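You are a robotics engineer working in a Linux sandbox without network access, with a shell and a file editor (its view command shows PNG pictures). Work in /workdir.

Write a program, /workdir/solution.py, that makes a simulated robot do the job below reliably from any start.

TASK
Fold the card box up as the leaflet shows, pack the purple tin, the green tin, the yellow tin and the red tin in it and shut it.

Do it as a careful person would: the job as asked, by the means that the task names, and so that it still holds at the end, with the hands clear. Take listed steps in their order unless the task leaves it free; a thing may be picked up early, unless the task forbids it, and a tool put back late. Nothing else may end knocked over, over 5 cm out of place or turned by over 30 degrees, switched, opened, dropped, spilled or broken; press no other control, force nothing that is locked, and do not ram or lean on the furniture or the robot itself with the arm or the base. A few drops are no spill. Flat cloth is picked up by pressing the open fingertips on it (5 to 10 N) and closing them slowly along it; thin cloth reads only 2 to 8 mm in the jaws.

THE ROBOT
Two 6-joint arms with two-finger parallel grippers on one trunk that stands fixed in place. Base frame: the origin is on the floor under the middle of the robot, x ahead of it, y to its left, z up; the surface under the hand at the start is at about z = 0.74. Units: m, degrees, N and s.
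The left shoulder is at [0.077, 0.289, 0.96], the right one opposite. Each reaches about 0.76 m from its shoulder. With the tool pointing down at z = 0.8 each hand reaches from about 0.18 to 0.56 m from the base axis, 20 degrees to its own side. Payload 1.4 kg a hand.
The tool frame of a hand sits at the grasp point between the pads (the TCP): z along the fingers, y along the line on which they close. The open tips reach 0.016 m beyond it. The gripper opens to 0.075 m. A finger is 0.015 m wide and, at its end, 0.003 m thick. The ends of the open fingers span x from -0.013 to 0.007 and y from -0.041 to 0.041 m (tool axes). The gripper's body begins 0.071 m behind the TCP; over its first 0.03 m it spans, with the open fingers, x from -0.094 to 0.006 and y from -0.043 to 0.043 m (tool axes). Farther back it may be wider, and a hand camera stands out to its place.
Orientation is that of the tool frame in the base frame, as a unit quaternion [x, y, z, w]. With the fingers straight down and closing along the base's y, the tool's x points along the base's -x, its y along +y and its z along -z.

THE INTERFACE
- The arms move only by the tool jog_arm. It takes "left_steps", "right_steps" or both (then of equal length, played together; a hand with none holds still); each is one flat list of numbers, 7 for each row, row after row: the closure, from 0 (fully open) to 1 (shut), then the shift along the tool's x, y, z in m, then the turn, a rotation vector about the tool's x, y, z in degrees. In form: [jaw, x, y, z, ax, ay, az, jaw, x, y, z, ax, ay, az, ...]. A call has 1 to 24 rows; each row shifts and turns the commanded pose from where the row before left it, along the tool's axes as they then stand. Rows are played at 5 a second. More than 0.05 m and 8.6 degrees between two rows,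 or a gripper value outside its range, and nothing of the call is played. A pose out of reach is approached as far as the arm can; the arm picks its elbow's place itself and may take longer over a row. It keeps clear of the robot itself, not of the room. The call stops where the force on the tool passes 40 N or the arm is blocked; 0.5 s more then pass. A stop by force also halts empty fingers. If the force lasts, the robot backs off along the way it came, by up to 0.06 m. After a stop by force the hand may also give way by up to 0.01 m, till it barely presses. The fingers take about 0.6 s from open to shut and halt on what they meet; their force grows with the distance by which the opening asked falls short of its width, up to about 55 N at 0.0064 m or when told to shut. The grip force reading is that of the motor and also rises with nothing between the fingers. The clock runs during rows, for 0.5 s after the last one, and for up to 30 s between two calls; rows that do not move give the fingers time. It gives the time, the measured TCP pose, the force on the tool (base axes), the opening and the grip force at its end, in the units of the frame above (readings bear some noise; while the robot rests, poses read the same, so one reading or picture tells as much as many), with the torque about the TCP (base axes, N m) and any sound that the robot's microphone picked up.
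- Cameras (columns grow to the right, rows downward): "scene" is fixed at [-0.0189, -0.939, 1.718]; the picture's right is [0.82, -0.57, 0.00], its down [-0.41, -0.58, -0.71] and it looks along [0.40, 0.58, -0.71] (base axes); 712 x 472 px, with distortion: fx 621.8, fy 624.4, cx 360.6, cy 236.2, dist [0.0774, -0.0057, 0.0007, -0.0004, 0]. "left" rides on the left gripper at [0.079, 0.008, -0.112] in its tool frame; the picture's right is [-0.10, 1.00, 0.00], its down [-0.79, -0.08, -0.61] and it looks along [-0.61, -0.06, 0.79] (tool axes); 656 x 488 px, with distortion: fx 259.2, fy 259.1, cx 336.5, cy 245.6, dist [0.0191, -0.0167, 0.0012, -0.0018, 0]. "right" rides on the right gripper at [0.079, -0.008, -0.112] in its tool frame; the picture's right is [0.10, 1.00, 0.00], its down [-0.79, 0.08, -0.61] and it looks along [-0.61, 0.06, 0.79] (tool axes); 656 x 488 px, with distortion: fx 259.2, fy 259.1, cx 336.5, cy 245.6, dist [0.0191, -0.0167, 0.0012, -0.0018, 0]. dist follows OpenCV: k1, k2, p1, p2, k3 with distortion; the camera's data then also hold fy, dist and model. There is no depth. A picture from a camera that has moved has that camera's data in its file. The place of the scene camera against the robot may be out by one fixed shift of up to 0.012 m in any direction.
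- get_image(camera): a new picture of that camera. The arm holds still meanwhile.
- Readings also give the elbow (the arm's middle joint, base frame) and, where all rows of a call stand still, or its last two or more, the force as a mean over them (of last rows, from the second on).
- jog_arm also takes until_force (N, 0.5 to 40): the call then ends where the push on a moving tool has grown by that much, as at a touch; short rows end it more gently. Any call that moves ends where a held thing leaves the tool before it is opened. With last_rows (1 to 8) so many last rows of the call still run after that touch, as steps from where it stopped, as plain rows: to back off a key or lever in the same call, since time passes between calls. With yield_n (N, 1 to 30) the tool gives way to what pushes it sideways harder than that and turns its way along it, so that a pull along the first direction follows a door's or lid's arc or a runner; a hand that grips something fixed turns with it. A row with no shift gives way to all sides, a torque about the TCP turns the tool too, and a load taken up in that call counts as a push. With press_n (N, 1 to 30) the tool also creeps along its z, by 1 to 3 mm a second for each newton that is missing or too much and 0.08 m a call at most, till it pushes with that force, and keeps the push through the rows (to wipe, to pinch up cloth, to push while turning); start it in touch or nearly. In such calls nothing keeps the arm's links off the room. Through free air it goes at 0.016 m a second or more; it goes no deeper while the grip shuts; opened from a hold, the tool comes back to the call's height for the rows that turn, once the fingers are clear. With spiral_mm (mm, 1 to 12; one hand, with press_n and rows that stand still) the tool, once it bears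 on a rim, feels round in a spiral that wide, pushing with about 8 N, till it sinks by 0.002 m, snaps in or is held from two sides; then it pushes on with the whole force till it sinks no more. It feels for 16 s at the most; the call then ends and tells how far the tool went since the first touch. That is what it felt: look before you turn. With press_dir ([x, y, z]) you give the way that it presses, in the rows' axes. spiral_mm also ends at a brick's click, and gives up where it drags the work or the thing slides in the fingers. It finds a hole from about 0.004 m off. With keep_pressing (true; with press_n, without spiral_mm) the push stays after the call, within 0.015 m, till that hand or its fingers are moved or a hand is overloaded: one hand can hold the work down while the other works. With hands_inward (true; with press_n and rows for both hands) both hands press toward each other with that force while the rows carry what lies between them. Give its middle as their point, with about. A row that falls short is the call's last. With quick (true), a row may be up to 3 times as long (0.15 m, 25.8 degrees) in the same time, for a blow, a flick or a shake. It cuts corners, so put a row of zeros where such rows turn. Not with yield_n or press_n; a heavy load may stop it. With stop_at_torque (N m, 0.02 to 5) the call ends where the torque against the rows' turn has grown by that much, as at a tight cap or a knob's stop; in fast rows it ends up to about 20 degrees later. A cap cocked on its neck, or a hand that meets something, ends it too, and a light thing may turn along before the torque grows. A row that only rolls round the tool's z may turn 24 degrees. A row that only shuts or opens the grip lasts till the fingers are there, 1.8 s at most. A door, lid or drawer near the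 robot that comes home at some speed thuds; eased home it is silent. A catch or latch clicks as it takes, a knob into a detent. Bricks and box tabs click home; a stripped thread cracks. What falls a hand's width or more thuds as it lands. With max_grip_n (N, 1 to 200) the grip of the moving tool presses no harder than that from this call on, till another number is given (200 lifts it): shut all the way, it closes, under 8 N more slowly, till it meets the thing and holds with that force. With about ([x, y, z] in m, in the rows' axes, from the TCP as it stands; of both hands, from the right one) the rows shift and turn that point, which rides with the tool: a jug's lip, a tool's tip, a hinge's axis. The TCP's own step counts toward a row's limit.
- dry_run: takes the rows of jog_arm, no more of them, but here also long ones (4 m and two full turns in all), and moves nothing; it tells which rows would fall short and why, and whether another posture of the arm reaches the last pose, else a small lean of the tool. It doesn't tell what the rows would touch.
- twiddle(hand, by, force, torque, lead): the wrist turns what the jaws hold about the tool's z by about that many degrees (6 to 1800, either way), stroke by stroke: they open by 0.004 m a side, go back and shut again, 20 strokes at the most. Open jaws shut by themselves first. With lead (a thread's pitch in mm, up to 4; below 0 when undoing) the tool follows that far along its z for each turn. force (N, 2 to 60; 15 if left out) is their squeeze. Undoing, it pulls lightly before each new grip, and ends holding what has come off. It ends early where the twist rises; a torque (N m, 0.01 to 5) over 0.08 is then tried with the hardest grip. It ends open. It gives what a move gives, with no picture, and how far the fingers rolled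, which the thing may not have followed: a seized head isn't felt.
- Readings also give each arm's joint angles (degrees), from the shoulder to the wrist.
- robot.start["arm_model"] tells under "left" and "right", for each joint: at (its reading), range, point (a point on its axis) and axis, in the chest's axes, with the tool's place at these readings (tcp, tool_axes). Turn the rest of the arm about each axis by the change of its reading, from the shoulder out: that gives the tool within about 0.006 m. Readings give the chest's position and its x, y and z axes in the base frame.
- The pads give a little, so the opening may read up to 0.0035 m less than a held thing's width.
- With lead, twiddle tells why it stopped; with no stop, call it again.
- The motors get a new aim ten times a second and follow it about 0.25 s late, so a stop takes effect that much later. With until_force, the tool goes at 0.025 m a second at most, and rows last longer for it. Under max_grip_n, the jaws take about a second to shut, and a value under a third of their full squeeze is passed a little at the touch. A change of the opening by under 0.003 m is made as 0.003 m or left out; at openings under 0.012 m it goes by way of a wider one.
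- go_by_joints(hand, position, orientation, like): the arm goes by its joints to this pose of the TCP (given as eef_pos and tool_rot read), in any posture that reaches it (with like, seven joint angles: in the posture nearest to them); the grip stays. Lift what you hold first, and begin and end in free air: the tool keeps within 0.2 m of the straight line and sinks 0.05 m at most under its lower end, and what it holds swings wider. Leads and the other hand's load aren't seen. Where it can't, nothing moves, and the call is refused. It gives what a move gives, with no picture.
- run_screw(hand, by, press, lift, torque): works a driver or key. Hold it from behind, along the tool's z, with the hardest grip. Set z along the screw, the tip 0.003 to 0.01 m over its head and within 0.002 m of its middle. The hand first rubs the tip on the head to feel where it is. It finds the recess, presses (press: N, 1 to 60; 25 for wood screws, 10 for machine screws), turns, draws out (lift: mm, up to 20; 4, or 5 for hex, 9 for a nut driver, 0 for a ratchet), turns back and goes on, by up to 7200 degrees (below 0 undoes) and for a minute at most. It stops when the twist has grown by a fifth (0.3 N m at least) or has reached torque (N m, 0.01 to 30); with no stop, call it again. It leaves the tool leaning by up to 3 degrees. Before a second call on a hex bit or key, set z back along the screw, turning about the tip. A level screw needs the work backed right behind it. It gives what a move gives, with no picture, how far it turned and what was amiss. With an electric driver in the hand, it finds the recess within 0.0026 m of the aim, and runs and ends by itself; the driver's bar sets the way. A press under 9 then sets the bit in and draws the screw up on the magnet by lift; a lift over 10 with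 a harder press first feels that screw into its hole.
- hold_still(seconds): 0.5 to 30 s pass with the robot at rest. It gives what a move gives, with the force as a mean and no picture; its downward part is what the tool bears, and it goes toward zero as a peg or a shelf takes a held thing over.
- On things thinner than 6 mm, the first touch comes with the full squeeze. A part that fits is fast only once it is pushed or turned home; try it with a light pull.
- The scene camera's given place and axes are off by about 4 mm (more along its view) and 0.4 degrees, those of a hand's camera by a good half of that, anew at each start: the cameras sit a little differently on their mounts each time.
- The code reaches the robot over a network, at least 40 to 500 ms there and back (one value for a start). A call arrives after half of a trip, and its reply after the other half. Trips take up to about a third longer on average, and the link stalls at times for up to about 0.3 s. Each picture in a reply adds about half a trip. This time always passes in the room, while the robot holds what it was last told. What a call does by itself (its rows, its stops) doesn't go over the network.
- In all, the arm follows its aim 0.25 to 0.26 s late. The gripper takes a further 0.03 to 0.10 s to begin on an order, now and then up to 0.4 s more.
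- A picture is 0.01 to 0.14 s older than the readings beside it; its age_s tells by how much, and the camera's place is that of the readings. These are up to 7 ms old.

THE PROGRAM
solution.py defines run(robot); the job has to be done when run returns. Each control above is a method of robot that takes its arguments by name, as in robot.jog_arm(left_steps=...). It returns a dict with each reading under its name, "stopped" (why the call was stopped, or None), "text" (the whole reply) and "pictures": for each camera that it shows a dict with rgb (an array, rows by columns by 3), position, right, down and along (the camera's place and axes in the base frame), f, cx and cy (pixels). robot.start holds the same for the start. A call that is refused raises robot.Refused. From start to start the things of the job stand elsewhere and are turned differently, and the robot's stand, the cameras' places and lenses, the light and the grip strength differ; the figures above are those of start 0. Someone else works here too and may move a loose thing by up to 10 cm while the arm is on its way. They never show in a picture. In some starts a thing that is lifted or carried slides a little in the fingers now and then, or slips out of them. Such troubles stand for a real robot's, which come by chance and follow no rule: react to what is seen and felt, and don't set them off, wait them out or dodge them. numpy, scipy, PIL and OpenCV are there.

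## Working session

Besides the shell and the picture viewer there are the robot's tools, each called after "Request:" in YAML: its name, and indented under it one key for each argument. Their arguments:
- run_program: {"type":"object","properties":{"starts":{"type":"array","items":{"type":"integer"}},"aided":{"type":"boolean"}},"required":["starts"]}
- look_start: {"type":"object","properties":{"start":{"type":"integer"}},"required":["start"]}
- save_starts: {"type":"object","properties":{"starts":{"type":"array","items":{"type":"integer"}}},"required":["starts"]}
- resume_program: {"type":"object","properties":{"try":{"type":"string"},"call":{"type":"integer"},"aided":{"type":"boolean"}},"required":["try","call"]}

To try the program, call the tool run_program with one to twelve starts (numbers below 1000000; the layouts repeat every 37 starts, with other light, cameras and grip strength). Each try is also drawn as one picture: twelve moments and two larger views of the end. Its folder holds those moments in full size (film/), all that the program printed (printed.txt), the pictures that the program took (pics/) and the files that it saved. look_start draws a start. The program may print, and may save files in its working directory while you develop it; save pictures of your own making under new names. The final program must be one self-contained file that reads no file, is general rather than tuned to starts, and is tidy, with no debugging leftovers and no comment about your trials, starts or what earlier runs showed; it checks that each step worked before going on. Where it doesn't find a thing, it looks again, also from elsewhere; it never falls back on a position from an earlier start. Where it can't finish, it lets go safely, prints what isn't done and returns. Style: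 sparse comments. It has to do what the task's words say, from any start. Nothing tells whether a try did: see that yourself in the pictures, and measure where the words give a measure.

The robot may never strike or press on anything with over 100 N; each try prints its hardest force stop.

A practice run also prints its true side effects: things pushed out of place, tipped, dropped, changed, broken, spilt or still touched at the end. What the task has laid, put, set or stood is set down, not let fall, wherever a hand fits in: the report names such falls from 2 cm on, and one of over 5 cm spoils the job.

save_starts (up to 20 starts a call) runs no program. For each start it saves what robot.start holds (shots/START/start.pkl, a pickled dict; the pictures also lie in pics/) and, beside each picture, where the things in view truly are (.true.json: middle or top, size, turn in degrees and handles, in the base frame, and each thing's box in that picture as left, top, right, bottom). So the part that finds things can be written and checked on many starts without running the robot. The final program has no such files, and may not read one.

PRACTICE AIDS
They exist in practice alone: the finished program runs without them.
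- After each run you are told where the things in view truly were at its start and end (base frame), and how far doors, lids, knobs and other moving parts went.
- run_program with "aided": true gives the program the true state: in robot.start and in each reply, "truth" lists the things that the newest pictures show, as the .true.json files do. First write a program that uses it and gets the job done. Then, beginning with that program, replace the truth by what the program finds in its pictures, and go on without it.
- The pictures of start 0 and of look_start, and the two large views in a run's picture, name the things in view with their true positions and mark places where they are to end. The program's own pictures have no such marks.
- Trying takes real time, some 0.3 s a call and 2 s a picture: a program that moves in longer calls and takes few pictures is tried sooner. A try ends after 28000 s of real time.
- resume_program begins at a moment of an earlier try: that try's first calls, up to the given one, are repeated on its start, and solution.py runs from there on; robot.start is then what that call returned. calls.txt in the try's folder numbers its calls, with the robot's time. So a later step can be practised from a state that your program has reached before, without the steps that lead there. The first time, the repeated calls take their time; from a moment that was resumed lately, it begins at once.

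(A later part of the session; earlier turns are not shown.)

```bash
cd /workdir; cat src/d_rig.py
```

```text
# Spread of what is calibrated: joint offsets, the camera's mount, the arm's foot.
CAL_SPREAD = np.r_[[3.5] * 6, [1.5] * 3, [0.23] * 3, [4] * 3, [0.57] * 3]
Step = namedtuple('Step', 'pose width force point', defaults=(None, np.zeros(3), TIP))


class Arm:
    """One arm's readings, and the model that turns them into true poses."""

    def __init__(self, hand, reply):
        self.hand, self.cal = hand, np.zeros(18)
        self.sag, self.way = np.zeros(6), np.zeros(6)
        self.read(reply)
        self.resync()
        self.gape = GAPE
        self.lens = reply['pictures'][hand]
        self.mount = inv(self.command) @ camera_pose(self.lens)

    def read(self, reply):
        self.q = ik(self.hand, tool_pose(reply, self.hand))[0]
        self.force = -np.array(reply.get(self.hand + '_mean force', reply[self.hand + '_wrist_force']))
        self.width = reply[self.hand + '_grip_width'] * 1000
        self.squeeze = reply[self.hand + '_gripper_force']  #d

    def resync(self):
        self.command, self.aim = fk(self.hand, self.q), self.q - self.sag

    def foot(self, cal):
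        return shoulder(self.hand) @ twist(cal[12:]) @ inv(shoulder(self.hand))

    def true(self, q, cal=None):
        cal = self.cal if cal is None else cal
        return self.foot(cal) @ fk(self.hand, q + cal[:6])

    def camera(self, q, cal=None):
        cal = self.cal if cal is None else cal
        return self.true(q, cal) @ self.mount @ twist(cal[6:12])

    def solve(self, T):
        q, slack = ik(self.hand, inv(self.foot(self.cal)) @ T)
        return q - self.cal[:6], slack

    def balls(self, q, width):
        return apply(self.foot(self.cal), balls(self.hand, q + self.cal[:6], width))

    @property
    def strain(self):
        return ik(self.hand, self.command)[0] - self.sag - self.q

    @property
    def links(self):
        """Joint angles with the flex that lies beyond the encoders."""
        return self.q - FLEX * (self.strain - np.clip(self.strain, -STICTION, STICTION))

    @property
    def pose(self):
        return self.true(self.links)

    @property
    def goal(self):
        return self.true(self.aim)

    def loaded(self, q, force, point):
        """The joint command under which the arm stands at q and exerts the force."""
        return q + self.sag + (1 + FLEX) * (compliance(self.hand, q, point) @ np.asarray(force, float)[..., None])[..., 0]

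    def rows(self, step):
        q = self.solve(step.pose)[0]
        self.way = np.clip(self.way + (q - self.aim) / (0.5 * STICTION), -1, 1)
        self.aim, self.gape = q, self.gape if step.width is None else float(np.clip(step.width, 0, GAPE))
        target = fk(self.hand, self.loaded(q, step.force, step.point) + 0.7 * self.way * STICTION)
        change = untwist(inv(self.command) @ target)
        rows = []
        for left in range(1 + int(max(norm(change[:3]) / 45, norm(change[3:]) / 8.4)), 0, -1):
            change = untwist(inv(self.command) @ target) / left
            self.command = self.command @ twist(change)
            rows.append([1 - self.gape / GAPE, *change[:3] / 1000, *change[3:]])
        return rows


def between(A, B, pace=25.0, point=TIP):
    """Poses that take a point of the tool along a straight line from A to B."""
    change = untwist(inv(A @ shift(*point)) @ B @ shift(*point))
    count = 1 + int(max(norm(change[:3]) / pace, norm(change[3:]) / 7))
    return [A @ shift(*point) @ twist(change * (i + 1) / count) @ shift(*-point) for i in range(count)]


def reach(q):
    return np.minimum(np.minimum(q - LOWEST, HIGHEST - q).min(-1) / 8, (q[..., 2] - FORE_BEND - 12) / 10)


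def off_trunk(hand, q, width):
    return (distance(BOARD, balls(hand, q, width)) - RADII - 7).min(-1) / 12


def apart(ours, theirs):
    """The room between each of our ways and each of theirs."""
    radii = [np.resize(RADII[BULKY], bulk.shape[2]) for bulk in (ours, theirs)]
    gaps = [[(cdist(a[k], theirs[:, k].reshape(-1, 3)) - radii[0][:, None]).min(0).reshape(len(theirs), -1) for k in (0, 1)] for a in ours]
    return ((np.array(gaps) - radii[1]).min((1, 3)) - 6) / 20


def rows_of(conditions, rows, count):
    return {key: value[rows] if np.ndim(value) > 1 and len(value) == count else value for key, value in conditions.items()}


def merit(score, cost):
    return np.minimum(score, 1) + 0.2 * score - cost - 10 * (score < 0.1)


def shortlist(score, cost, count):
    order = np.argsort(-merit(score, np.ravel(cost)))
    return order[score[order] > 0.05][:count]


class Rig:
    """Both arms, what stands around them, and moves that keep clear of it."""

    def __init__(self, robot):
        self.robot = robot
        self.arms = {hand: Arm(hand, robot.start) for hand in HANDS}
        self.box, self.tins, self.fixtures = None, {}, dict(FIXTURES)
        self.heard, self.busy, self.laden, self.merits = '', set(), set(), []

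    def call(self, name, **args):
        reply = getattr(self.robot, name)(**args)
        if 'left_eef_pos' in reply:
            for arm in self.arms.values():
                arm.read(reply)
        self.heard += ''.join(line for line in reply.get('text', '').splitlines() if line.startswith('heard'))
        return reply

    def play(self, hand, steps, **options):
        """Card that slides out of the jaws stops a call, too, but does no harm."""
        arm = self.arms[hand]
        rows = [(i, row) for i, step in enumerate(steps) for row in arm.rows(step)]
        for first in range(0, len(rows), 24):
            reply = self.call('jog_arm', **{hand + '_steps': [x for _, row in rows[first:first + 24] for x in row]}, **options)
            if reply['stopped'] or 'out of reach' in reply['text']:
                print('STOP', hand, reply['stopped'] or [l for l in reply['text'].split('\n') if 'out of reach' in l][0])  #d
                arm.resync()
                slid = re.search(r'row (\d+).*left the tool', reply['stopped'] or '')
                if slid and hand not in self.laden:
                    return self.play(hand, steps[rows[min(first + int(slid[1]), len(rows)) - 1][0]:], **options)
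                raise Trouble(f'the {hand} arm was stopped')

    def move(self, hand, pose, width=None, force=np.zeros(3), point=TIP, pace=25.0, rest=1, **options):
        poses = between(self.arms[hand].goal, pose, pace, point)
        self.play(hand, [Step(T, width, force, point) for T in poses + [pose] * rest], **options)

    def rate(self, hand, poses, width, force=None, point=TIP, box=None, touch=()):
        """For each row of poses: 1 or more if all are in easy reach and well clear, below 0 if not possible."""
        arm = self.arms[hand]
        q, slack = arm.solve(poses)
        pushed = q if force is None else arm.loaded(q, force, point)
        score = np.minimum(np.minimum(reach(q), reach(pushed)), np.minimum(slack / 10, 1.5)).min(-1)
        live = score > 0
        if live.any():
            width = np.broadcast_to(width, slack.shape)[live]
            clear = self.clearance(arm.balls(q[live], width), (box or self.box).pick((live,)), touch)
            score[live] = np.minimum(score[live], np.minimum(clear, off_trunk(hand, pushed[live], width)).min(-1))
        return score

    def clearance(self, centres, box, touch):
        need = np.minimum(0.2 * FROM_TIP, 20)
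        solids = self.fixtures | {name: tin_solid(place) for name, place in self.tins.items()} | box.solids()
        score = np.full(centres.shape[:-2], 1.5)
        for name, solid in solids.items():
            gap = distance(solid, centres) - RADII
            if name in touch:
                gap = np.where(ON_FINGER, np.inf, gap / need)
            elif name == 'table':
                gap = np.where(FROM_TIP > 15, gap / need, np.inf)
            else:
                gap = gap / (need + 4)
            score = np.minimum(score, gap.min(-1))
        return score

    def bulk(self, hand, poses, width, force=None, point=TIP, **_):
        """For each row of poses, the arm's larger balls where they truly are and where the robot is told to put them."""
        arm = self.arms[hand]
        q = arm.solve(poses)[0]
        told = balls(hand, q if force is None else arm.loaded(q, force, point), width)
        return np.stack([arm.balls(q, width), told], 1)[..., BULKY, :].reshape(len(poses), 2, -1, 3)

    def room(self, hand, bulk):
        other = self.arms[OTHER[hand]]
        told = balls(other.hand, ik(other.hand, other.command)[0], other.width)
        return apart(bulk, np.array([[other.balls(other.links, other.width), told]])[..., BULKY, :])[:, 0]

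    def choose(self, hand, poses, width, cost, what, **conditions):
        """The best row of poses."""
        score, cost = self.rate(hand, poses, width, **conditions), np.ravel(cost)
        if OTHER[hand] in self.busy:
            score = np.minimum(score, self.room(hand, self.bulk(hand, poses, width, **conditions)))
        best = np.argmax(merit(score, cost))
        self.planned(what, score[best], cost[best], hand)  #d
        if score[best] < 0.05:
            raise Unreachable(f'found no way for the {hand} hand to {what}')
        self.merits.append(merit(score, cost)[best])
        return best

    def go(self, hand, pose, width=None):
        """Goes through free air; the other hand makes way if it has to."""
        other, way = OTHER[hand], self.route(hand, pose, width)
        if other not in self.busy and (way is None or self.room(hand, self.bulk(hand, np.array([way]), GAPE))[0] < 2):
            self.park(other)
            way = self.route(hand, pose, width)
        self.travel(hand, way, width)

    def park(self, hand):
        pose = shift(280, 330 * SIDE[hand], 960) @ DOWN
        if abs(untwist(inv(pose) @ self.arms[hand].goal)).max() > 15:
            self.travel(hand, self.route(hand, pose))

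    def travel(self, hand, way, width=None):
        arm = self.arms[hand]
        if way is None:
            raise Trouble(f'found no way for the {hand} hand to move')
        self.play(hand, [Step(T, width) for T in way + way[-1:] * 2])
        arm.sag += 0.5 * np.clip(arm.aim - arm.q, -2, 2)

    def route(self, hand, pose, width=None):
        """The shortest clear way through raised, withdrawn and random poses, or None."""
        arm = self.arms[hand]
        width = max(arm.gape if width is None else width, arm.width)
        ends = np.array([arm.goal, pose])
        q = arm.solve(ends)[0]
        along_way, turned, x, y, z = np.random.default_rng(0).random((5, 70, 1))
        spots = arm.true(q[0] + (q[1] - q[0]) * np.clip(2 * turned[:, 0, None] - 0.5, 0, 1))
        spots[:, :3, 3] = ends[0, :3, 3] + (ends[1] - ends[0])[:3, 3] * along_way + np.c_[200 * x - 110, (260 * y - 40) * SIDE[hand], 170 * z]
        near = [shift(z=d) @ ends for d in (30, 70, 130)] + [ends @ shift(z=-d) for d in (30, 70)]
        nodes = np.vstack([q, arm.solve(np.concatenate(near + [spots]))[0]])

        def margins(q):
            true = arm.balls(q, width)
            room = self.room(hand, np.stack([true, balls(hand, q, width)], 1)[..., BULKY, :])
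            return np.min([reach(q), self.clearance(true, self.box, ()), off_trunk(hand, q, width), room - 0.2], 0)

        def span(a, b):
            return norm((a - b) * [7, 7, 6, 3, 3, 2], axis=-1)

        scores = margins(nodes)
        wanted = np.minimum(scores[:2], 0.8) - 0.1
        nodes = nodes[(scores > 0.5) | (np.arange(len(nodes)) < 2) | ((np.arange(len(nodes)) < 12) & (scores > wanted.min()))]
        cost, worst = span(nodes[:, None], nodes) + 40, {}
        for _ in range(80):
            before = dijkstra(cost, indices=1, return_predecessors=True)[1]
            path = [0]
            while path[-1] != 1:
                path.append(before[path[-1]])
            legs = [tuple(sorted(leg)) for leg in zip(path, path[1:])]
            if all(leg in worst for leg in legs):
                break
            for a, b in set(legs) - set(worst):
                q = np.linspace(nodes[a], nodes[b], 3 + int(span(nodes[a], nodes[b]) / 18))
                need = np.minimum(0.8, (wanted + span(q[:, None], nodes[:2]) / 150).min(1))
                lack = np.maximum(need - margins(q), 0)
                worst[a, b] = lack.max()
                cost[a, b] = cost[b, a] = cost[a, b] + 3000 * lack.max() ** 2 + 100 * lack.sum()
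        lack = max(worst.get(leg, 9) for leg in legs)
        if lack > 0.2: print('  route', hand, 'lack %.2f' % lack, wanted.round(2))  #d
        if lack > 0.6:
            return None
        way = []
        for a, b in zip(nodes[path], nodes[path[1:]]):
            way += list(arm.true(np.linspace(a, b, 1 + len(between(arm.true(a), arm.true(b), 35)))[1:]))
        return way

    def land(self, hand, pose, point=TIP):
        """Lowers the hand till it touches; tells how much higher than in the pose that was."""
        arm = self.arms[hand]
        self.move(hand, shift(z=7) @ pose, pace=7, rest=2)
        free = arm.force[2]
        for height in (3.5, 1.5, -0.5, -2.5, -5, -8, -12):
            self.move(hand, shift(z=height) @ pose, rest=2)
            if arm.force[2] < free - 3.5:
                print('  land', hand, height, 'F %.1f -> %.1f' % (free, arm.force[2]), (apply(arm.pose, point) - apply(pose, point)).round(1))  #d
                return apply(arm.pose, point)[2] - apply(pose, point)[2]
        raise Trouble(f'the {hand} hand felt nothing under it')

    def follow(self, hand, steps):
        """Plays the steps two at a time, pushing harder or less as the soft wrist lags or leads."""
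        arm, bias = self.arms[hand], np.zeros(3)
        for k in range(0, len(steps), 2):
            part = [step._replace(force=step.force + bias) for step in steps[k:k + 2]]
            self.play(hand, part + part[-1:])
            lag = apply(part[-1].pose, part[-1].point) - apply(arm.pose, part[-1].point)
            bias = np.clip(bias + 0.15 * lag, -5, 5)
            self.trace(hand, k, part[-1], lag)  #d
            if norm(lag) > 20:
                raise Trouble(f'the {hand} hand is held up')

    def withdraw(self):
        """Takes both hands off whatever they touch."""
        for hand in sorted(HANDS, key=lambda hand: hand in self.busy):
            arm = self.arms[hand]
            self.busy.discard(hand)
            with suppress(Trouble):
                self.play(hand, [Step(arm.pose, arm.width + 12)] * 3, max_grip_n=200)
                ways = shift(0, np.array([0, 0, 0, 0, 15]) * SIDE[hand], np.array([40, 40, 20, 0, 25])) @ arm.pose @ shift(z=np.array([-20, 0, -30, -45, 0]))
                score = np.minimum(self.rate(hand, ways[:, None], arm.gape), self.room(hand, self.bulk(hand, ways[:, None], arm.gape)))
                self.move(hand, ways[np.argmax(np.minimum(score, 0.5))], pace=12)
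```

```bash
cd /workdir; kill 8554; cat src/f_acts.py
```

```text
def toe(R):
    """The lowest point of the shut fingertips, in the tool's frame."""
    return np.stack(np.broadcast_arrays(-0.5 + 7.5 * np.clip(-R[..., 2, 0] / 0.09, -1, 1), 0, 16), -1)


def table_of(rows, stage):
    """The columns of a table, read between its rows."""
    return [np.interp(stage, np.arange(len(rows)), column) for column in np.transpose(rows)]


Task = namedtuple('Task', 'hand poses cost conditions')
HOLD_GAPE = 50.0
FLAT_PANELS = ('base', 'front', 'top', 'inner', 'back', 'lid')
ROLL = ('front', 'top', 'inner', 'near front ear', 'far front ear')
# The front wall's three angles; then the tool's tilt, its opening, the fingertip's overlap and its push inward and up.
ROLLING = np.array([(0, 2, 8, 35, 0, 12, 0, -1), (0, 2, 8, 35, 0, 12, 2, -1), (1, 6, 17, 35, 0, 24, 5, -1), (15, 12, 28, 35, 0, 22, 3, 0),
                    (42, 14, 29, 35, 30, 13, 2, 0.5), (72, 12, 24, 38, 50, 9, 2, -1), (88, 16, 28, 38, 60, 8, 2.5, -2),
                    (87, 26, 54, 34, 60, 9, 0.5, -4), (85, 26, 88, 24, 48, 14, -1, -4), (88, 32, 114, 10, 30, 14, -1, -3),
                    (90, 45, 120, 2, 16, 16, 0, -2), (90, 58, 118, 0, 15, 10, 0, 0)], float)
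# The back wall's and the lid's angles; the fingertip's place along the lid, its distance from it and its push.
SHUTTING = np.array([(0, 0, 205, 42, 0), (0, 0, 160, 34, 0), (50, 3, 135, 12, 0.5), (68, 6, 115, 2, 1), (84, 10, 100, 1, 1.5),
                     (90, 28, 100, 1, 2), (90, 47, 100, 0, 2), (90, 63, 105, 0, 2), (90, 72, 105, 0, 4), (90, 84, 105, 0, 5), (90, 91, 105, 0, 8)], float)


class Hands(Lookout):
    """The single folds and moves. Each is planned for the box as it now lies, yields, and is carried out when resumed."""

    def ground(self, name):
        """As the crease's frame, but on the underside of the card."""
        return self.box.crease(name) @ shift(z=-CARD / 2)

    def holds(self, hand, xs, ys, push, box=None):
        """Ways to press on the blank with both fingertips."""
        x, y, roll, tilt = grid(xs, ys, np.arange(-180, 180, 30), [-55, -45, -35, -25, -12, 0, 12, 25, 35, 45, 55])
        R = self.box.pose @ shift(x, y, CARD) @ rz(roll) @ ry(tilt) @ DOWN
        conditions = dict(width=HOLD_GAPE, force=np.array([0, 0, -push]), point=toe(R), touch=FLAT_PANELS, box=box)
        return Task(hand, placed(R, toe(R)), abs(tilt) / 150 + 20 * ~self.on_table(R[..., :3, 3], 25), conditions)

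    def pair(self, work, hold, what, lever=None):
        """The best way for one hand to work while the other holds."""
        scores = [self.rate(task.hand, task.poses, **task.conditions) for task in (work, hold)]
        a, b = shortlist(scores[0], work.cost, 240 // work.poses.shape[1]), shortlist(scores[1], hold.cost, 600)
        if len(a) == 0 or len(b) == 0:
            raise Unreachable(f'found no way for the {(hold if len(a) else work).hand} hand to {what}')
        gap = apart(*(self.bulk(task.hand, task.poses[rows], **rows_of(task.conditions, rows, len(task.poses))) for task, rows in ((work, a), (hold, b))))
        score = np.minimum(gap, np.minimum.outer(scores[0][a], scores[1][b]))
        cost = work.cost[a] + hold.cost[b].T + (lever(a, b) if lever else 0)
        i, j = np.unravel_index(np.argmax(merit(score, cost)), score.shape)
        self.planned(what, score[i, j], cost[i, j], 'work %.2f hold %.2f gap %.2f' % (scores[0][a[i]], scores[1][b[j]], gap[i, j]))  #d
        if score[i, j] < 0.05:
            raise Unreachable(f'found no room for both hands to {what}')
        self.merits.append(merit(score, cost)[i, j])
        return a[i], hold.poses[b[j], 0]

    def approach(self, hand, pose, width):
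        self.go(hand, pose, width)
        return self.look(hand)

    def hold(self, hand, pose, push, side=np.zeros(3), height=25):
        arm, point = self.arms[hand], toe(pose)
        self.go(hand, shift(z=height) @ pose, HOLD_GAPE)
        self.land(hand, pose, point)
        self.busy.add(hand)
        pose = shift(*(apply(arm.pose, point) - apply(pose, point))) @ pose
        force = np.array([0, 0, -0.7 * push])
        for share in (0, 1):
            self.play(hand, [Step(pose, None, force + share * side, point)] * 3)
            force[2] -= np.clip(push + arm.force[2], -10, 10)
        print('  hold', hand, apply(inv(self.box.pose) @ arm.pose, point).round(), 'tilt %.0f' % np.degrees(np.arccos(-pose[2, 2])), arm.force.round())  #d

    def let_go(self, hand, rise=30):
        arm = self.arms[hand]
        self.busy.discard(hand)
        self.play(hand, [Step(arm.goal)] + [Step(T) for T in between(arm.goal, shift(z=rise) @ arm.goal)])

    def pry(self, name, length, touch, spots):
        """Starts a flat flap off the table: one fingertip presses behind the crease, the other pad turns the edge up."""
        hand, G = 'left' if name == 'top' else 'right', self.ground(name)
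        arm = self.arms[hand]
        v, facing, cant, most = grid(spots, [-1, 1], [-25, -12, 0, 12, 25], [17, 22, 27, 32])
        lean = np.linspace(0, 1, 3) * (most + 3) - 3
        R = G @ shift(length - 69, v, CARD) @ ry(-lean) @ rx(cant) @ rz(90 * facing) @ DOWN
        heel = toe(R[:, :1]) + facing[..., None] * [0, 40, 0]
        cost = abs(cant) / 60 + (32 - most) / 30 + abs(v) / 500 + 20 * ~self.on_table((G @ shift(length, v))[..., :3, 3], 16)
        i = self.choose(hand, placed(R, heel), GAPE, cost, 'start the ' + name, touch=touch, force=along(G, -np.array([0, 5, 5]), 0, -28), point=heel)
        v, facing, cant, most, corner = v[i, 0], facing[i, 0], cant[i, 0], most[i, 0], heel[i, 0] * [1, 0, 1]
        yield
        self.park(OTHER[hand])
        print('  v', v, 'facing', facing, 'cant', cant, 'most', most)  #d

        def inner(width):
            return corner + [0, facing * (width / 2 + 2.5), 0]

        def at(u, z, lean, point):
            return placed(G @ shift(u, v, z) @ ry(-lean) @ rx(cant) @ rz(90 * facing) @ DOWN, point)

        def bear(leans, width, gape, **options):
            self.play(hand, [Step(at(u, CARD, lean, inner(width)), gape, along(G, *force), inner(width)) for lean in leans], **options)

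        outer = corner - [0, facing * GAPE / 2, 0]
        G = self.approach(hand, at(length + 8, 30, -3.5, outer), GAPE) @ G
        G = shift(z=self.land(hand, at(length + 8, 0, -3.5, outer), outer)) @ G
        u, v = apply(inv(G) @ arm.pose, inner(GAPE))[:2]
        force = np.array([0, 0, -20.0])
        for _ in range(2):
            bear([-2.8] * 3, GAPE, GAPE)
            force[2] -= np.clip(31 + arm.force[2], -10, 10)
        bear([-2.8] * 5, GAPE - 6, 0, max_grip_n=11)
        widths = [arm.width]  #d
        # Each new limit makes the jaws take up their slack.
        for n, lean in enumerate(np.arange(2, most + 1, 5)):
            force[0] = -np.clip(lean + 1, 0, 5)
            force[2] -= 0.5 * np.clip(31 + arm.force[2], -6, 6)
            bear([lean - 3.3, lean - 1.6, lean, lean], arm.width, 0, max_grip_n=9.5 + n % 2 * 0.5)
            widths.append(arm.width)  #d
            if arm.width < 35:
                break
        print('  u %.1f' % u, np.round(widths), self.state('scene'))  #d
        u, t = apply(inv(G) @ arm.pose, inner(arm.width))[0], np.linspace(0, 1, 9)[1:]
        easing = zip(lean * (1 - t) + 8 * t, np.interp(t, (0, 0.5), (arm.width, GAPE)), 0.7 * force * np.c_[(1 - t) ** 2, 0 * t, 1 - t * t])
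        steps = [Step(at(u, CARD, lean, inner(width)), width, along(G, *push), inner(width)) for lean, width, push in easing]
        self.play(hand, steps + [Step(at(u, 30, 8, inner(GAPE)))] * 2, max_grip_n=200)

    def sweep(self, name, most):
        """The right hand sweeps a started flap over while the left one pins the panel that it hangs on."""
        hand, length, parent, G = 'right', LENGTHS[name], PANELS[name].parent, self.ground(name)
        rest, high, s = self.box.angles[name], 0.6 * length, np.sign(PANELS[name].hinge[0])

        def face(angle, r=length):
            return np.array([r * cos(angle) + 1.5 * sin(angle), 1.5 + r * sin(angle) - 1.5 * cos(angle)])

        # The fingertip's distance from the crease and its height; its push inward and down.
        low = np.clip(face(rest)[1] - 16, 2, high)
        under = face(rest)[1] - low
        way = [(face(rest)[0] + 12, low, 0, 0)] + [(face(rest)[0] + 1, low, push, 0) for push in (1, 3, 4.5)]
        way += [(*(face(a) + [2, -under]), 5, 0) for a in np.arange(rest + 6, 75, 6) if face(a)[1] - under < high]
        way += [(u, high, 5, 0) for u in np.arange(way[-1][0] - 7, -0.05 * length, -7)]
        way += [(*face(a, min(0.74 * length, high / sin(a))), 5.5 * sin(a), -6 * cos(a)) for a in np.linspace(106, most, 2 + int((most - 106) / 10))]
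        way = np.array(way)
        back = [(u, z, 0.4 * push, 0) for u, z, push, _ in way[:3:-1] if u < 8] + [(15, high + 3, 0, 0), (25, 45, 0, 0), (25, 70, 0, 0)]
        spots = s * np.array([-50, -30, -10]) if parent == 'base' else s * np.array([-25, -5, 15, 30]) if s else [-30, 0, 30]
        v, facing, lean, cant, wide = grid(spots, [-1, 1], [-15, -8, -3, 3, 10], [-35, -20, -10, 0, 10, 20, 35], [0, 1])
        R = ry(-lean) @ rx(cant) @ rz(90 * facing) @ DOWN

        def steps(rows, i=slice(None)):
            u, z, push, down = np.transpose(rows)
            gape = wide[i] * np.interp(u, (-30, 0, 35), (14, 35, GAPE))
            nose = toe(G @ R[i]) + (facing[i] * np.where(wide[i], -gape / 2, 3))[..., None] * [0, 1, 0]
            return placed(G @ shift(u, v[i], z) @ R[i], nose), gape, along(G, -push, 0, -down), nose

        poses, gape, force, nose = steps(way[[0, 3, np.argmin(abs(way[:, 0] - 8)), -1]])
        conditions = dict(width=gape, force=force, point=nose, touch=family(name) + (parent,), box=self.box.but({name: np.array([rest, rest, 80, most])}))
        cost = (cant / 40) ** 2 + (lean + 15) / 60 - 0.15 * wide + 9 * wide * (low - GAPE * sin(lean) < 6)
        if parent == 'base':
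            hold = self.holds(OTHER[hand], s * np.array([-30, -10, 10]), [-10, 15, 40, 60], 25)
        else:
            hold = self.holds(OTHER[hand], [-25, 0, 25], [-200, -180, -160], 25)
        spot = apply(inv(G) @ hold.poses[:, 0], TIP)
        i, pose = self.pair(Task(hand, poses, cost, conditions), hold, 'fold the ' + name, lambda a, b: abs(v[a] - spot[b, 1]) / 200 - spot[b, 0] / 400)
        yield
        print('  v', v[i], 'facing', facing[i], 'lean', lean[i], 'cant', cant[i], 'wide', wide[i])  #d
        G = self.approach(hand, shift(z=35) @ poses[i, 0], gape[i, 0]) @ G
        self.hold(OTHER[hand], pose, 25, along(G, 2, 0, 0))
        there, home = ([Step(*step) for step in zip(*steps(rows, i))] for rows in (way, back))
        self.play(hand, [Step(shift(z=z) @ there[0].pose) for z in (16, 6)] + there[:5])
        self.follow(hand, there[5:] + there[-1:] * 2)
        print('  over', self.state('scene'))  #d
        self.play(hand, home)
        self.let_go(OTHER[hand])

    def fold_ear(self, name, most):
        """One finger sweeps the ear round while the other stays outside the side; the jaws then close on both."""
        side, front = PANELS[name].parent, 'front' in name
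        hand, rest = 'left' if front else 'right', self.box.angles[name]
        box = self.box.but({side: max(self.box.angles[side], 85)})
        E = box.crease(name)
        inward = -np.sign(E[2, 1])
        H = E @ rx(90 * inward)
        angles = np.r_[rest - 24, rest - 12, np.linspace(rest, most, 17)]
        x = 42 * cos(angles) + 1.5 * sin(angles)
        y = 42 * sin(angles) - 1.5 * cos(angles) - np.interp(angles, (70, 100), (5, 0))
        gape = np.maximum(y + np.interp(angles, (118, 142), (25, 2.5)), 14)
        tilt, swing, cant = grid([30, 36, 42, 50], [-24, -12, 0, 12, 24], [-10, 0, 10])
        point = np.stack(np.broadcast_arrays(-8, -inward * gape / 2, 16), -1)
        poses = placed(H @ shift(x, inward * y, 0) @ rz(swing * np.interp(angles, (60, 130), (1, 0.3))) @ rx(cant) @ ori(180, tilt, 180), point)
        push = np.interp(angles, (rest - 12, rest + 10, max(100, rest + 11), 140), (0, 0.8, 0.8, 0))
        force = along(H, -push * sin(angles), inward * push * cos(angles), 0)
        key = np.arange(0, len(angles), 3)
        conditions = dict(width=gape[key], force=force[key], point=point[key], touch=(name, side), box=box.but({name: np.maximum(angles[key], rest)}))
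        cost = abs(tilt - 44) / 30 + abs(swing) / 60 + abs(cant) / 30
        hold = self.holds(OTHER[hand], [-30, 0, 30], [-30, -65, -112] if front else [20, 50], 20)
        i, pose = self.pair(Task(hand, poses[:, key], cost, conditions), hold, 'fold the ' + name)
        yield
        print('  tilt', tilt[i], 'swing', swing[i], 'cant', cant[i])  #d
        fix = self.approach(hand, shift(z=45) @ poses[i, 0], gape[0])
        steps = [Step(*step) for step in zip(fix @ poses[i], gape, force, point)]
        self.hold(OTHER[hand], pose, 20)
        self.play(hand, [Step(shift(z=20) @ steps[0].pose), steps[0]])
        self.follow(hand, steps + steps[-1:])
        print('  over', self.state(hand))  #d
        back = [step._replace(force=np.zeros(3)) for step, angle in zip(steps, angles) if angle > 70][::-1]
        self.play(hand, back + [Step(shift(z=z) @ back[-1].pose) for z in (0, 20, 45)])
        self.let_go(OTHER[hand])

    def roll_front(self):
        """One finger rolls the front wall up and over the ears, then the other backs it from outside."""
        hand, G = 'left', self.ground('front')
        stage = np.arange(0.75, len(ROLLING) - 0.9, 0.25)
        *angles, tilt, gape, overlap, push, lift = table_of(ROLLING, stage)
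        edge = apply(inv(G) @ self.box.but(dict(zip(ROLL, angles))).panel('inner'), [0, 194.5, 0])
        heading = np.maximum(sum(angles), 102 - tilt)
        u = edge[:, 0] - overlap * cos(heading) + np.interp(heading, (150, 200), (3, 0)) + 12 * (stage < 1)
        z = np.maximum(edge[:, 2] - overlap * sin(heading), 0.5)
        v, facing, first, last = grid([-35, -15, 15, 35], [-1, 1], [-25, -12, 0, 12, 25], [-45, -34, -22, 0, 22, 34, 45])
        R = G @ shift(u, v, z) @ ry(tilt) @ rx(first + (last - first) * np.clip((stage - 9.5) / 1.5, 0, 1)) @ rz(90 * facing) @ DOWN
        point = (facing * gape / 2)[..., None] * [0, 1, 0] + TIP + (toe(R) - TIP) * (z < 15)[:, None]
        poses, force = placed(R, point), along(G, -push, 0, lift)
        key = np.arange(1, len(stage), 4)
        box = self.box.but({name: a[key] for name, a in zip(ROLL, angles)})
        roll = Task(hand, poses[:, key], abs(first) / 60 + abs(last) / 250 + abs(v) / 250,
                    dict(width=gape[key], force=force[key], point=point[:, key], box=box, touch=ROLL + ('base',)))
        cost = roll.cost + np.clip(1 - self.rate(hand, roll.poses, **roll.conditions), 0, None)[:, None] * 2
        i, press = self.pair(Task(hand, poses[:, -1:], cost, dict(width=15, touch=ROLL + ('base',))), self.ridge(), 'press the tabs home')
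        same = (v == v[i]) & (facing == facing[i]) & (last == last[i])
        i, pose = self.pair(roll._replace(cost=roll.cost + 99 * ~same), self.holds('right', [-20, 0, 20], [-65, -50, -35], 25), 'fold the front wall')
        yield
        print('  v', v[i], 'facing', facing[i], 'cant', first[i], last[i])  #d
        before = self.box.pose
        poses = self.approach(hand, shift(z=30) @ poses[i, 0], 0) @ poses[i]
        self.hold('right', pose, 25)
        steps = [Step(*step) for step in zip(shift(z=self.land(hand, poses[0], point[i, 0])) @ poses, gape, force, point[i])]
        self.busy.add(hand)
        self.follow(hand, steps)
        self.play(hand, [steps[-1]._replace(width=0)] * 5, max_grip_n=14)
        print('  rolled w %.1f' % self.arms[hand].width, self.state('right'))  #d
        self.box.angles.update(front=90, top=60, inner=120)
        for end in ('near ', 'far '):
            self.box.angles.update({end + 'side': 90, end + 'front ear': 90})
        self.let_go('right')
        self.latch(self.box.pose @ inv(before) @ press)

    def ridge(self):
        """Ways to press on the front wall's top."""
        v, facing, swing, tilt, cant = grid([-55, -40, -25, 25, 40, 55], [-1, 1], [-40, -20, 0, 20, 40], [-25, -12, 0], np.arange(-45, 46, 15))
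        R = self.ground('front') @ shift(-5, v, np.array([58, 85])) @ ry(tilt) @ rx(cant) @ rz(90 + 90 * facing + swing) @ DOWN
        conditions = dict(width=0, force=np.array([(0, 0, -34), (0, 0, 0)]), touch=ROLL, box=self.box.but(dict(front=90, top=60, inner=120)))
        return Task('right', placed(R, TIP), abs(tilt) / 80 + abs(cant) / 250 + abs(swing) / 150 + abs(v) / 400, conditions)

    def latch(self, pose):
        """The right hand presses on the wall's top while the left one, which pinches it, draws the tabs down into their slots."""
        left, right = self.arms['left'], self.arms['right']
        pose = self.approach('right', shift(z=25) @ pose, 0) @ pose
        self.land('right', pose)
        pose, force = shift(*(apply(right.pose, TIP) - apply(pose, TIP))) @ pose, np.array([0, 0, -15.0])
        self.heard, pinch = '', left.goal
        for push in (25, 30, 33, 33):
            self.play('right', [Step(pose, 0, force)] * 3)
            force[2] -= 0.8 * np.clip(push + right.force[2], -10, 10)
        print('  pressed', apply(inv(self.ground('front')) @ right.pose, TIP).round(1), right.force.round(), self.state('right'))  #d
        for depth, pull in ((3, 8), (6, 14), (9, 18), (12, 22)):
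            if self.heard.count('click') < 2:
                self.play('left', [Step(shift(z=-depth) @ pinch, 0, np.array([0, 0, -pull]))] * 3)
                print('  down', depth, 'w %.1f' % left.width, left.force.round(), right.force.round(), self.heard)  #d
        if self.heard.count('click') < 2:
            self.play('left', [Step(shift(z=-8) @ pinch, 18)] * 4)
            for grip in (4, 7, 10):
                self.play('left', [Step(left.goal, 0)] * 7, max_grip_n=grip)
                print('  light', grip, 'w %.1f' % left.width, right.force.round(), self.heard, self.state('right'))  #d
        self.play('left', [Step(left.pose)] * 2)
        self.let_go('right')
        self.play('left', [Step(left.goal, 30)] * 4, max_grip_n=200)
        self.let_go('left', 60)

    def tipped(self, angle):
        G = self.box.crease('back')
        return Box(G @ ry(angle) @ inv(G) @ self.box.pose, self.box.angles | {'back': angle})

    def fold_back(self):
        """The right hand pins the lid while a left fingertip tips the tray up onto its back wall."""
        hand, arm, flat = 'left', self.arms['left'], self.box.but({'back': 0})
        angles = np.r_[0, 0, 0, np.linspace(0, 93, 21)]
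        off, push = np.r_[14, 6, 0, np.zeros(21)], np.r_[0, 0, 2, np.full(21, 4.0)]
        trays = self.tipped(angles).pose
        v, roll, first, last, cant = grid([-30, 0, 30], [-180, -135, -90, -45, 0], [25, 35, 45], [0, 20, 40], [-30, -15, 0, 15, 30])
        R = self.box.pose @ rx(-(first + (last - first) * angles / 90)) @ ry(cant) @ rz(roll) @ DOWN
        R[..., :3, 3] = (trays @ shift(v, WALL + 5 + off, 36))[..., :3, 3]
        poses, force = placed(R, TIP), along(trays, 0, -push, 0)
        key = [0, 3, 8, 13, 18, 23]
        work = Task(hand, poses[:, key], abs(cant) / 100 + abs(v) / 200 + abs(first - 45) / 100 + abs(last - 20) / 200 + abs(roll + 90) / 400,
                    dict(width=0, force=force[key], box=self.tipped(angles[key]), touch=ROLL))
        i, pose = self.pair(work, self.holds('right', [-20, 0, 20], [-235, -210, -185], 20, self.tipped(90)), 'fold the back wall')
        yield
        print('  v', v[i], 'roll', roll[i], 'tilt', first[i], last[i], 'cant', cant[i])  #d
        poses = self.approach(hand, shift(z=35) @ poses[i, 0], 0) @ poses[i]
        steps = [Step(T, 0, f) for T, f in zip(poses, force)]
        self.hold('right', pose, 20, height=25 + 140 * sin(self.box.angles['back']))
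        self.move(hand, poses[0])
        self.follow(hand, steps)
        print('  over', self.state('scene'))  #d
        self.play(hand, [step._replace(force=step.force * k / 12) for k, step in list(enumerate(steps[11:]))[::-1]])
        self.move(hand, shift(*along(trays[11], 0, 25, 0)) @ poses[11])
        self.let_go('right', 130)
        over = shift(*along(trays, 0, -8, 26).T) @ poses
        self.move(hand, shift(z=40) @ arm.goal)
        self.move(hand, over[14])
        self.play(hand, [Step(T) for T in over[14:2:-1]])
        self.let_go(hand, 40)

    def press_flat(self):
        """Lays the lid down again for its flaps to be folded."""
        lid = self.holds('right', [-20, 0, 20], [-235, -210, -185], 8, self.box.but({'back': 0}))
        i, pose = self.pair(lid, self.holds('left', [-30, 0, 30], [20, 50], 15), 'lay the lid flat')
        yield
        self.hold('left', pose, 15)
        self.hold('right', lid.poses[i, 0], 8, height=25 + 160 * np.tan(np.radians(self.box.angles['back'])))
        self.let_go('right', 60)
        self.let_go('left', 60)

    def carry(self, hand, wall, B):
        """Slides the box to the pose B by a wall that stands."""
        boxes = Box(np.array([self.box.pose, B]), self.box.angles)
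        G = boxes.crease(wall) @ ry(90 - self.box.angles[wall]) @ shift(-3.3 * (wall == 'front'))
        v, facing, cant = grid([-45, -20, 0, 20, 45], [-1, 1], np.arange(-45, 46, 7.5))
        poses = placed(G @ shift(0, v, 28) @ rx(cant) @ rz(90 * facing) @ DOWN, TIP)
        poses = poses[self.choose(hand, poses, 25, abs(cant) / 100 + abs(v) / 150, 'slide the box', box=boxes, touch=family(wall) + ROLL[3:])]
        yield
        self.park(OTHER[hand])
        poses[0] = self.approach(hand, shift(z=45) @ poses[0], 40) @ poses[0]
        self.move(hand, poses[0], pace=15)
        self.play(hand, [Step(poses[0], 0)] * 6, max_grip_n=20)
        self.move(hand, poses[1], pace=10, rest=2)
        self.tins.update({colour: apply(B @ inv(self.box.pose), place) for colour, place in self.tins.items() if self.packed(colour)})
        self.box.pose = B
        self.play(hand, [Step(poses[1], 35)] * 4, max_grip_n=200)
        self.let_go(hand, 45)

    def spot(self, hand, colour, place):
        """Where the tin is in the hand's own reckoning, if it is near that place."""
        view = self.picture(hand)
        pose, score = locate([view], tin_shape(colour), shift(*place), (20, 20, 0), (4, 2))
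        self.record('tin', hand, view, (colour, pose, score))  #d
        if score < 0.15:
            raise Trouble(f'the {colour} tin is not where it should be')
        return pose[:3, 3]

    def pack(self, colour, x, y):
        """Sets a tin down in the tray."""
        place = self.tins.pop(colour)
        ends = np.array([shift(*place) @ rz(yaw_of(self.box.pose)), self.box.pose @ shift(x, y, CARD)])
        roll, tilt, spin = grid(np.arange(-180, 180, 15), [-36, -24, -12, 0, 12, 24, 36], np.arange(-90, 91, 30))
        poses = ends @ placed(rz(roll + spin * np.array([1, 0])) @ shift(z=9) @ ry(tilt) @ DOWN, TIP)
        cost, gapes = abs(tilt) / 80 + abs(spin) / 400, np.array([GAPE, 62])
        try:
            hand = max(HANDS, key=lambda hand: merit(self.rate(hand, poses, gapes), cost[:, 0]).max())
            i = self.choose(hand, poses, gapes, cost, f'pack the {colour} tin')
        finally:
            self.tins[colour] = place
        arm, (start, end) = self.arms[hand], poses[i]
        yield
        self.park(OTHER[hand])
        print('  roll', roll[i], 'tilt', tilt[i], 'spin', spin[i])  #d
        self.go(hand, shift(z=55) @ start, GAPE)
        start = shift(*(self.spot(hand, colour, place) - place)) @ start
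        del self.tins[colour]
        self.move(hand, start, pace=10, rest=3)
        self.play(hand, [Step(start, 0)] * 7, max_grip_n=25)
        if abs(arm.width - 2 * TIN_RADIUS) > 4:
            raise Trouble(f'missed the {colour} tin')
        self.laden.add(hand)
        try:
            self.move(hand, shift(z=70) @ start, pace=15)
            self.go(hand, shift(z=67) @ end)
            print('  held w %.1f' % arm.width, self.state(hand))  #d
            if arm.width < 2 * TIN_RADIUS - 6:
                raise Trouble(f'the {colour} tin slipped')
            self.land(hand, end)
        except Trouble:
            if arm.width > 2 * TIN_RADIUS - 6:
                self.move(hand, shift(z=70) @ arm.goal, pace=15)
                self.go(hand, shift(z=70) @ start)
                self.land(hand, start)
            raise
        finally:
            self.laden.discard(hand)
        self.play(hand, [Step(arm.goal, 62)] * 4, max_grip_n=200)
        self.move(hand, shift(z=70) @ end, pace=15, rest=2)
        self.tins[colour] = self.spot(hand, colour, ends[1, :3, 3])

    def shut(self):
        """A right fingertip sweeps the lid over. The left hand straddles the front wall, and its inner finger steers the tuck flap in."""
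        stage = np.arange(0, len(SHUTTING) - 0.9, 0.25)
        back, lid, r, off, push = table_of(np.maximum(SHUTTING, [self.box.angles['back'], self.box.angles['lid'], 0, 0, 0]), stage)
        box = self.box.but(dict(back=back, lid=lid))
        F = box.panel('lid')
        v, roll, first, last, cant = grid([-20, 0, 20], [0, 90, 180], [22, 30, 38], [8, 16, 24], [-24, -12, 0, 12, 24])
        R = self.box.pose @ rx(first + (last - first) * np.clip(stage - 4, 0, 3) / 3) @ ry(cant) @ rz(roll) @ DOWN
        R[..., :3, 3] = (F @ shift(v, -137.7 - r, -off - 2 * (stage < 6)))[..., :3, 3]
        poses, force = placed(R, TIP), along(F, 0, 0, push) * np.where(stage[:, None] > 6.5, [0, 0, 1], 1)
        key = np.arange(0, len(stage), 4)
        work = Task('right', poses[:, key], abs(cant) / 100 + abs(v) / 200 + (38 - first) / 60 + last / 100,
                    dict(width=0, force=force[key], box=box.pick((slice(None), key)), touch=('lid', 'tuck')))
        tilt = np.r_[np.linspace(55, 15, 9), 23, 31, 38]
        gape = (10 + 12 * sin(tilt)) / cos(tilt) + 2
        u, facing, lean = grid([-20, 0, 20], [0, 180], [-24, -12, 0, 12, 24])
        pad = -(cos(facing) * gape / 2)[..., None] * [0, 1, 0] + [0, 0, 4]
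        horn = placed(self.box.pose @ shift(u, 78, 54) @ rx(-tilt) @ ry(lean) @ rz(facing) @ DOWN, pad)
        i, pose = self.pair(work, Task('left', horn[:, [0, 4, 8]], abs(u) / 100 + abs(lean) / 60, dict(width=gape[[0, 4, 8]], touch=ROLL)), 'shut the lid')
        j = np.argmin(abs(horn[:, 0] - pose).sum((1, 2)))
        yield
        print('  v', v[i], 'roll', roll[i], 'tilt', first[i], last[i], 'cant', cant[i], 'L', u[j], facing[j], lean[j])  #d
        steps = [Step(T, 0, f) for T, f in zip(poses[i], force)]
        self.go('right', steps[0].pose, 0)
        fix = self.approach('left', shift(z=45) @ pose, gape[0] + 16)
        horn = [Step(T, g, np.array([0, 0, -6 * sin(t)]), p) for T, g, t, p in zip(fix @ horn[j], gape, tilt, pad[j])]
        self.move('left', shift(z=6) @ horn[0].pose, pace=10)
        self.play('left', horn[:1] * 4)
        self.busy |= set(HANDS)
        self.follow('right', steps[:29] + steps[28:29])
        print('  swept', self.state('left'))  #d
        self.follow('left', horn[1:9] + horn[8:9] * 2)
        print('  horn', self.state('left'))  #d
        self.follow('right', steps[29:33] + steps[32:33] * 2)
        print('  down', self.state('left'))  #d
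        for n in range(3):
            self.play('left', [horn[9 + n]] * 2)
            self.play('right', [steps[34 + n]] * 3)
        print('  in', self.state('left'))  #d
        self.move('left', horn[-1].pose @ shift(z=-45), pace=8)
        self.follow('right', steps[37:] + steps[-1:] * 2)
        self.let_go('right', 100)
        self.busy.clear()
```

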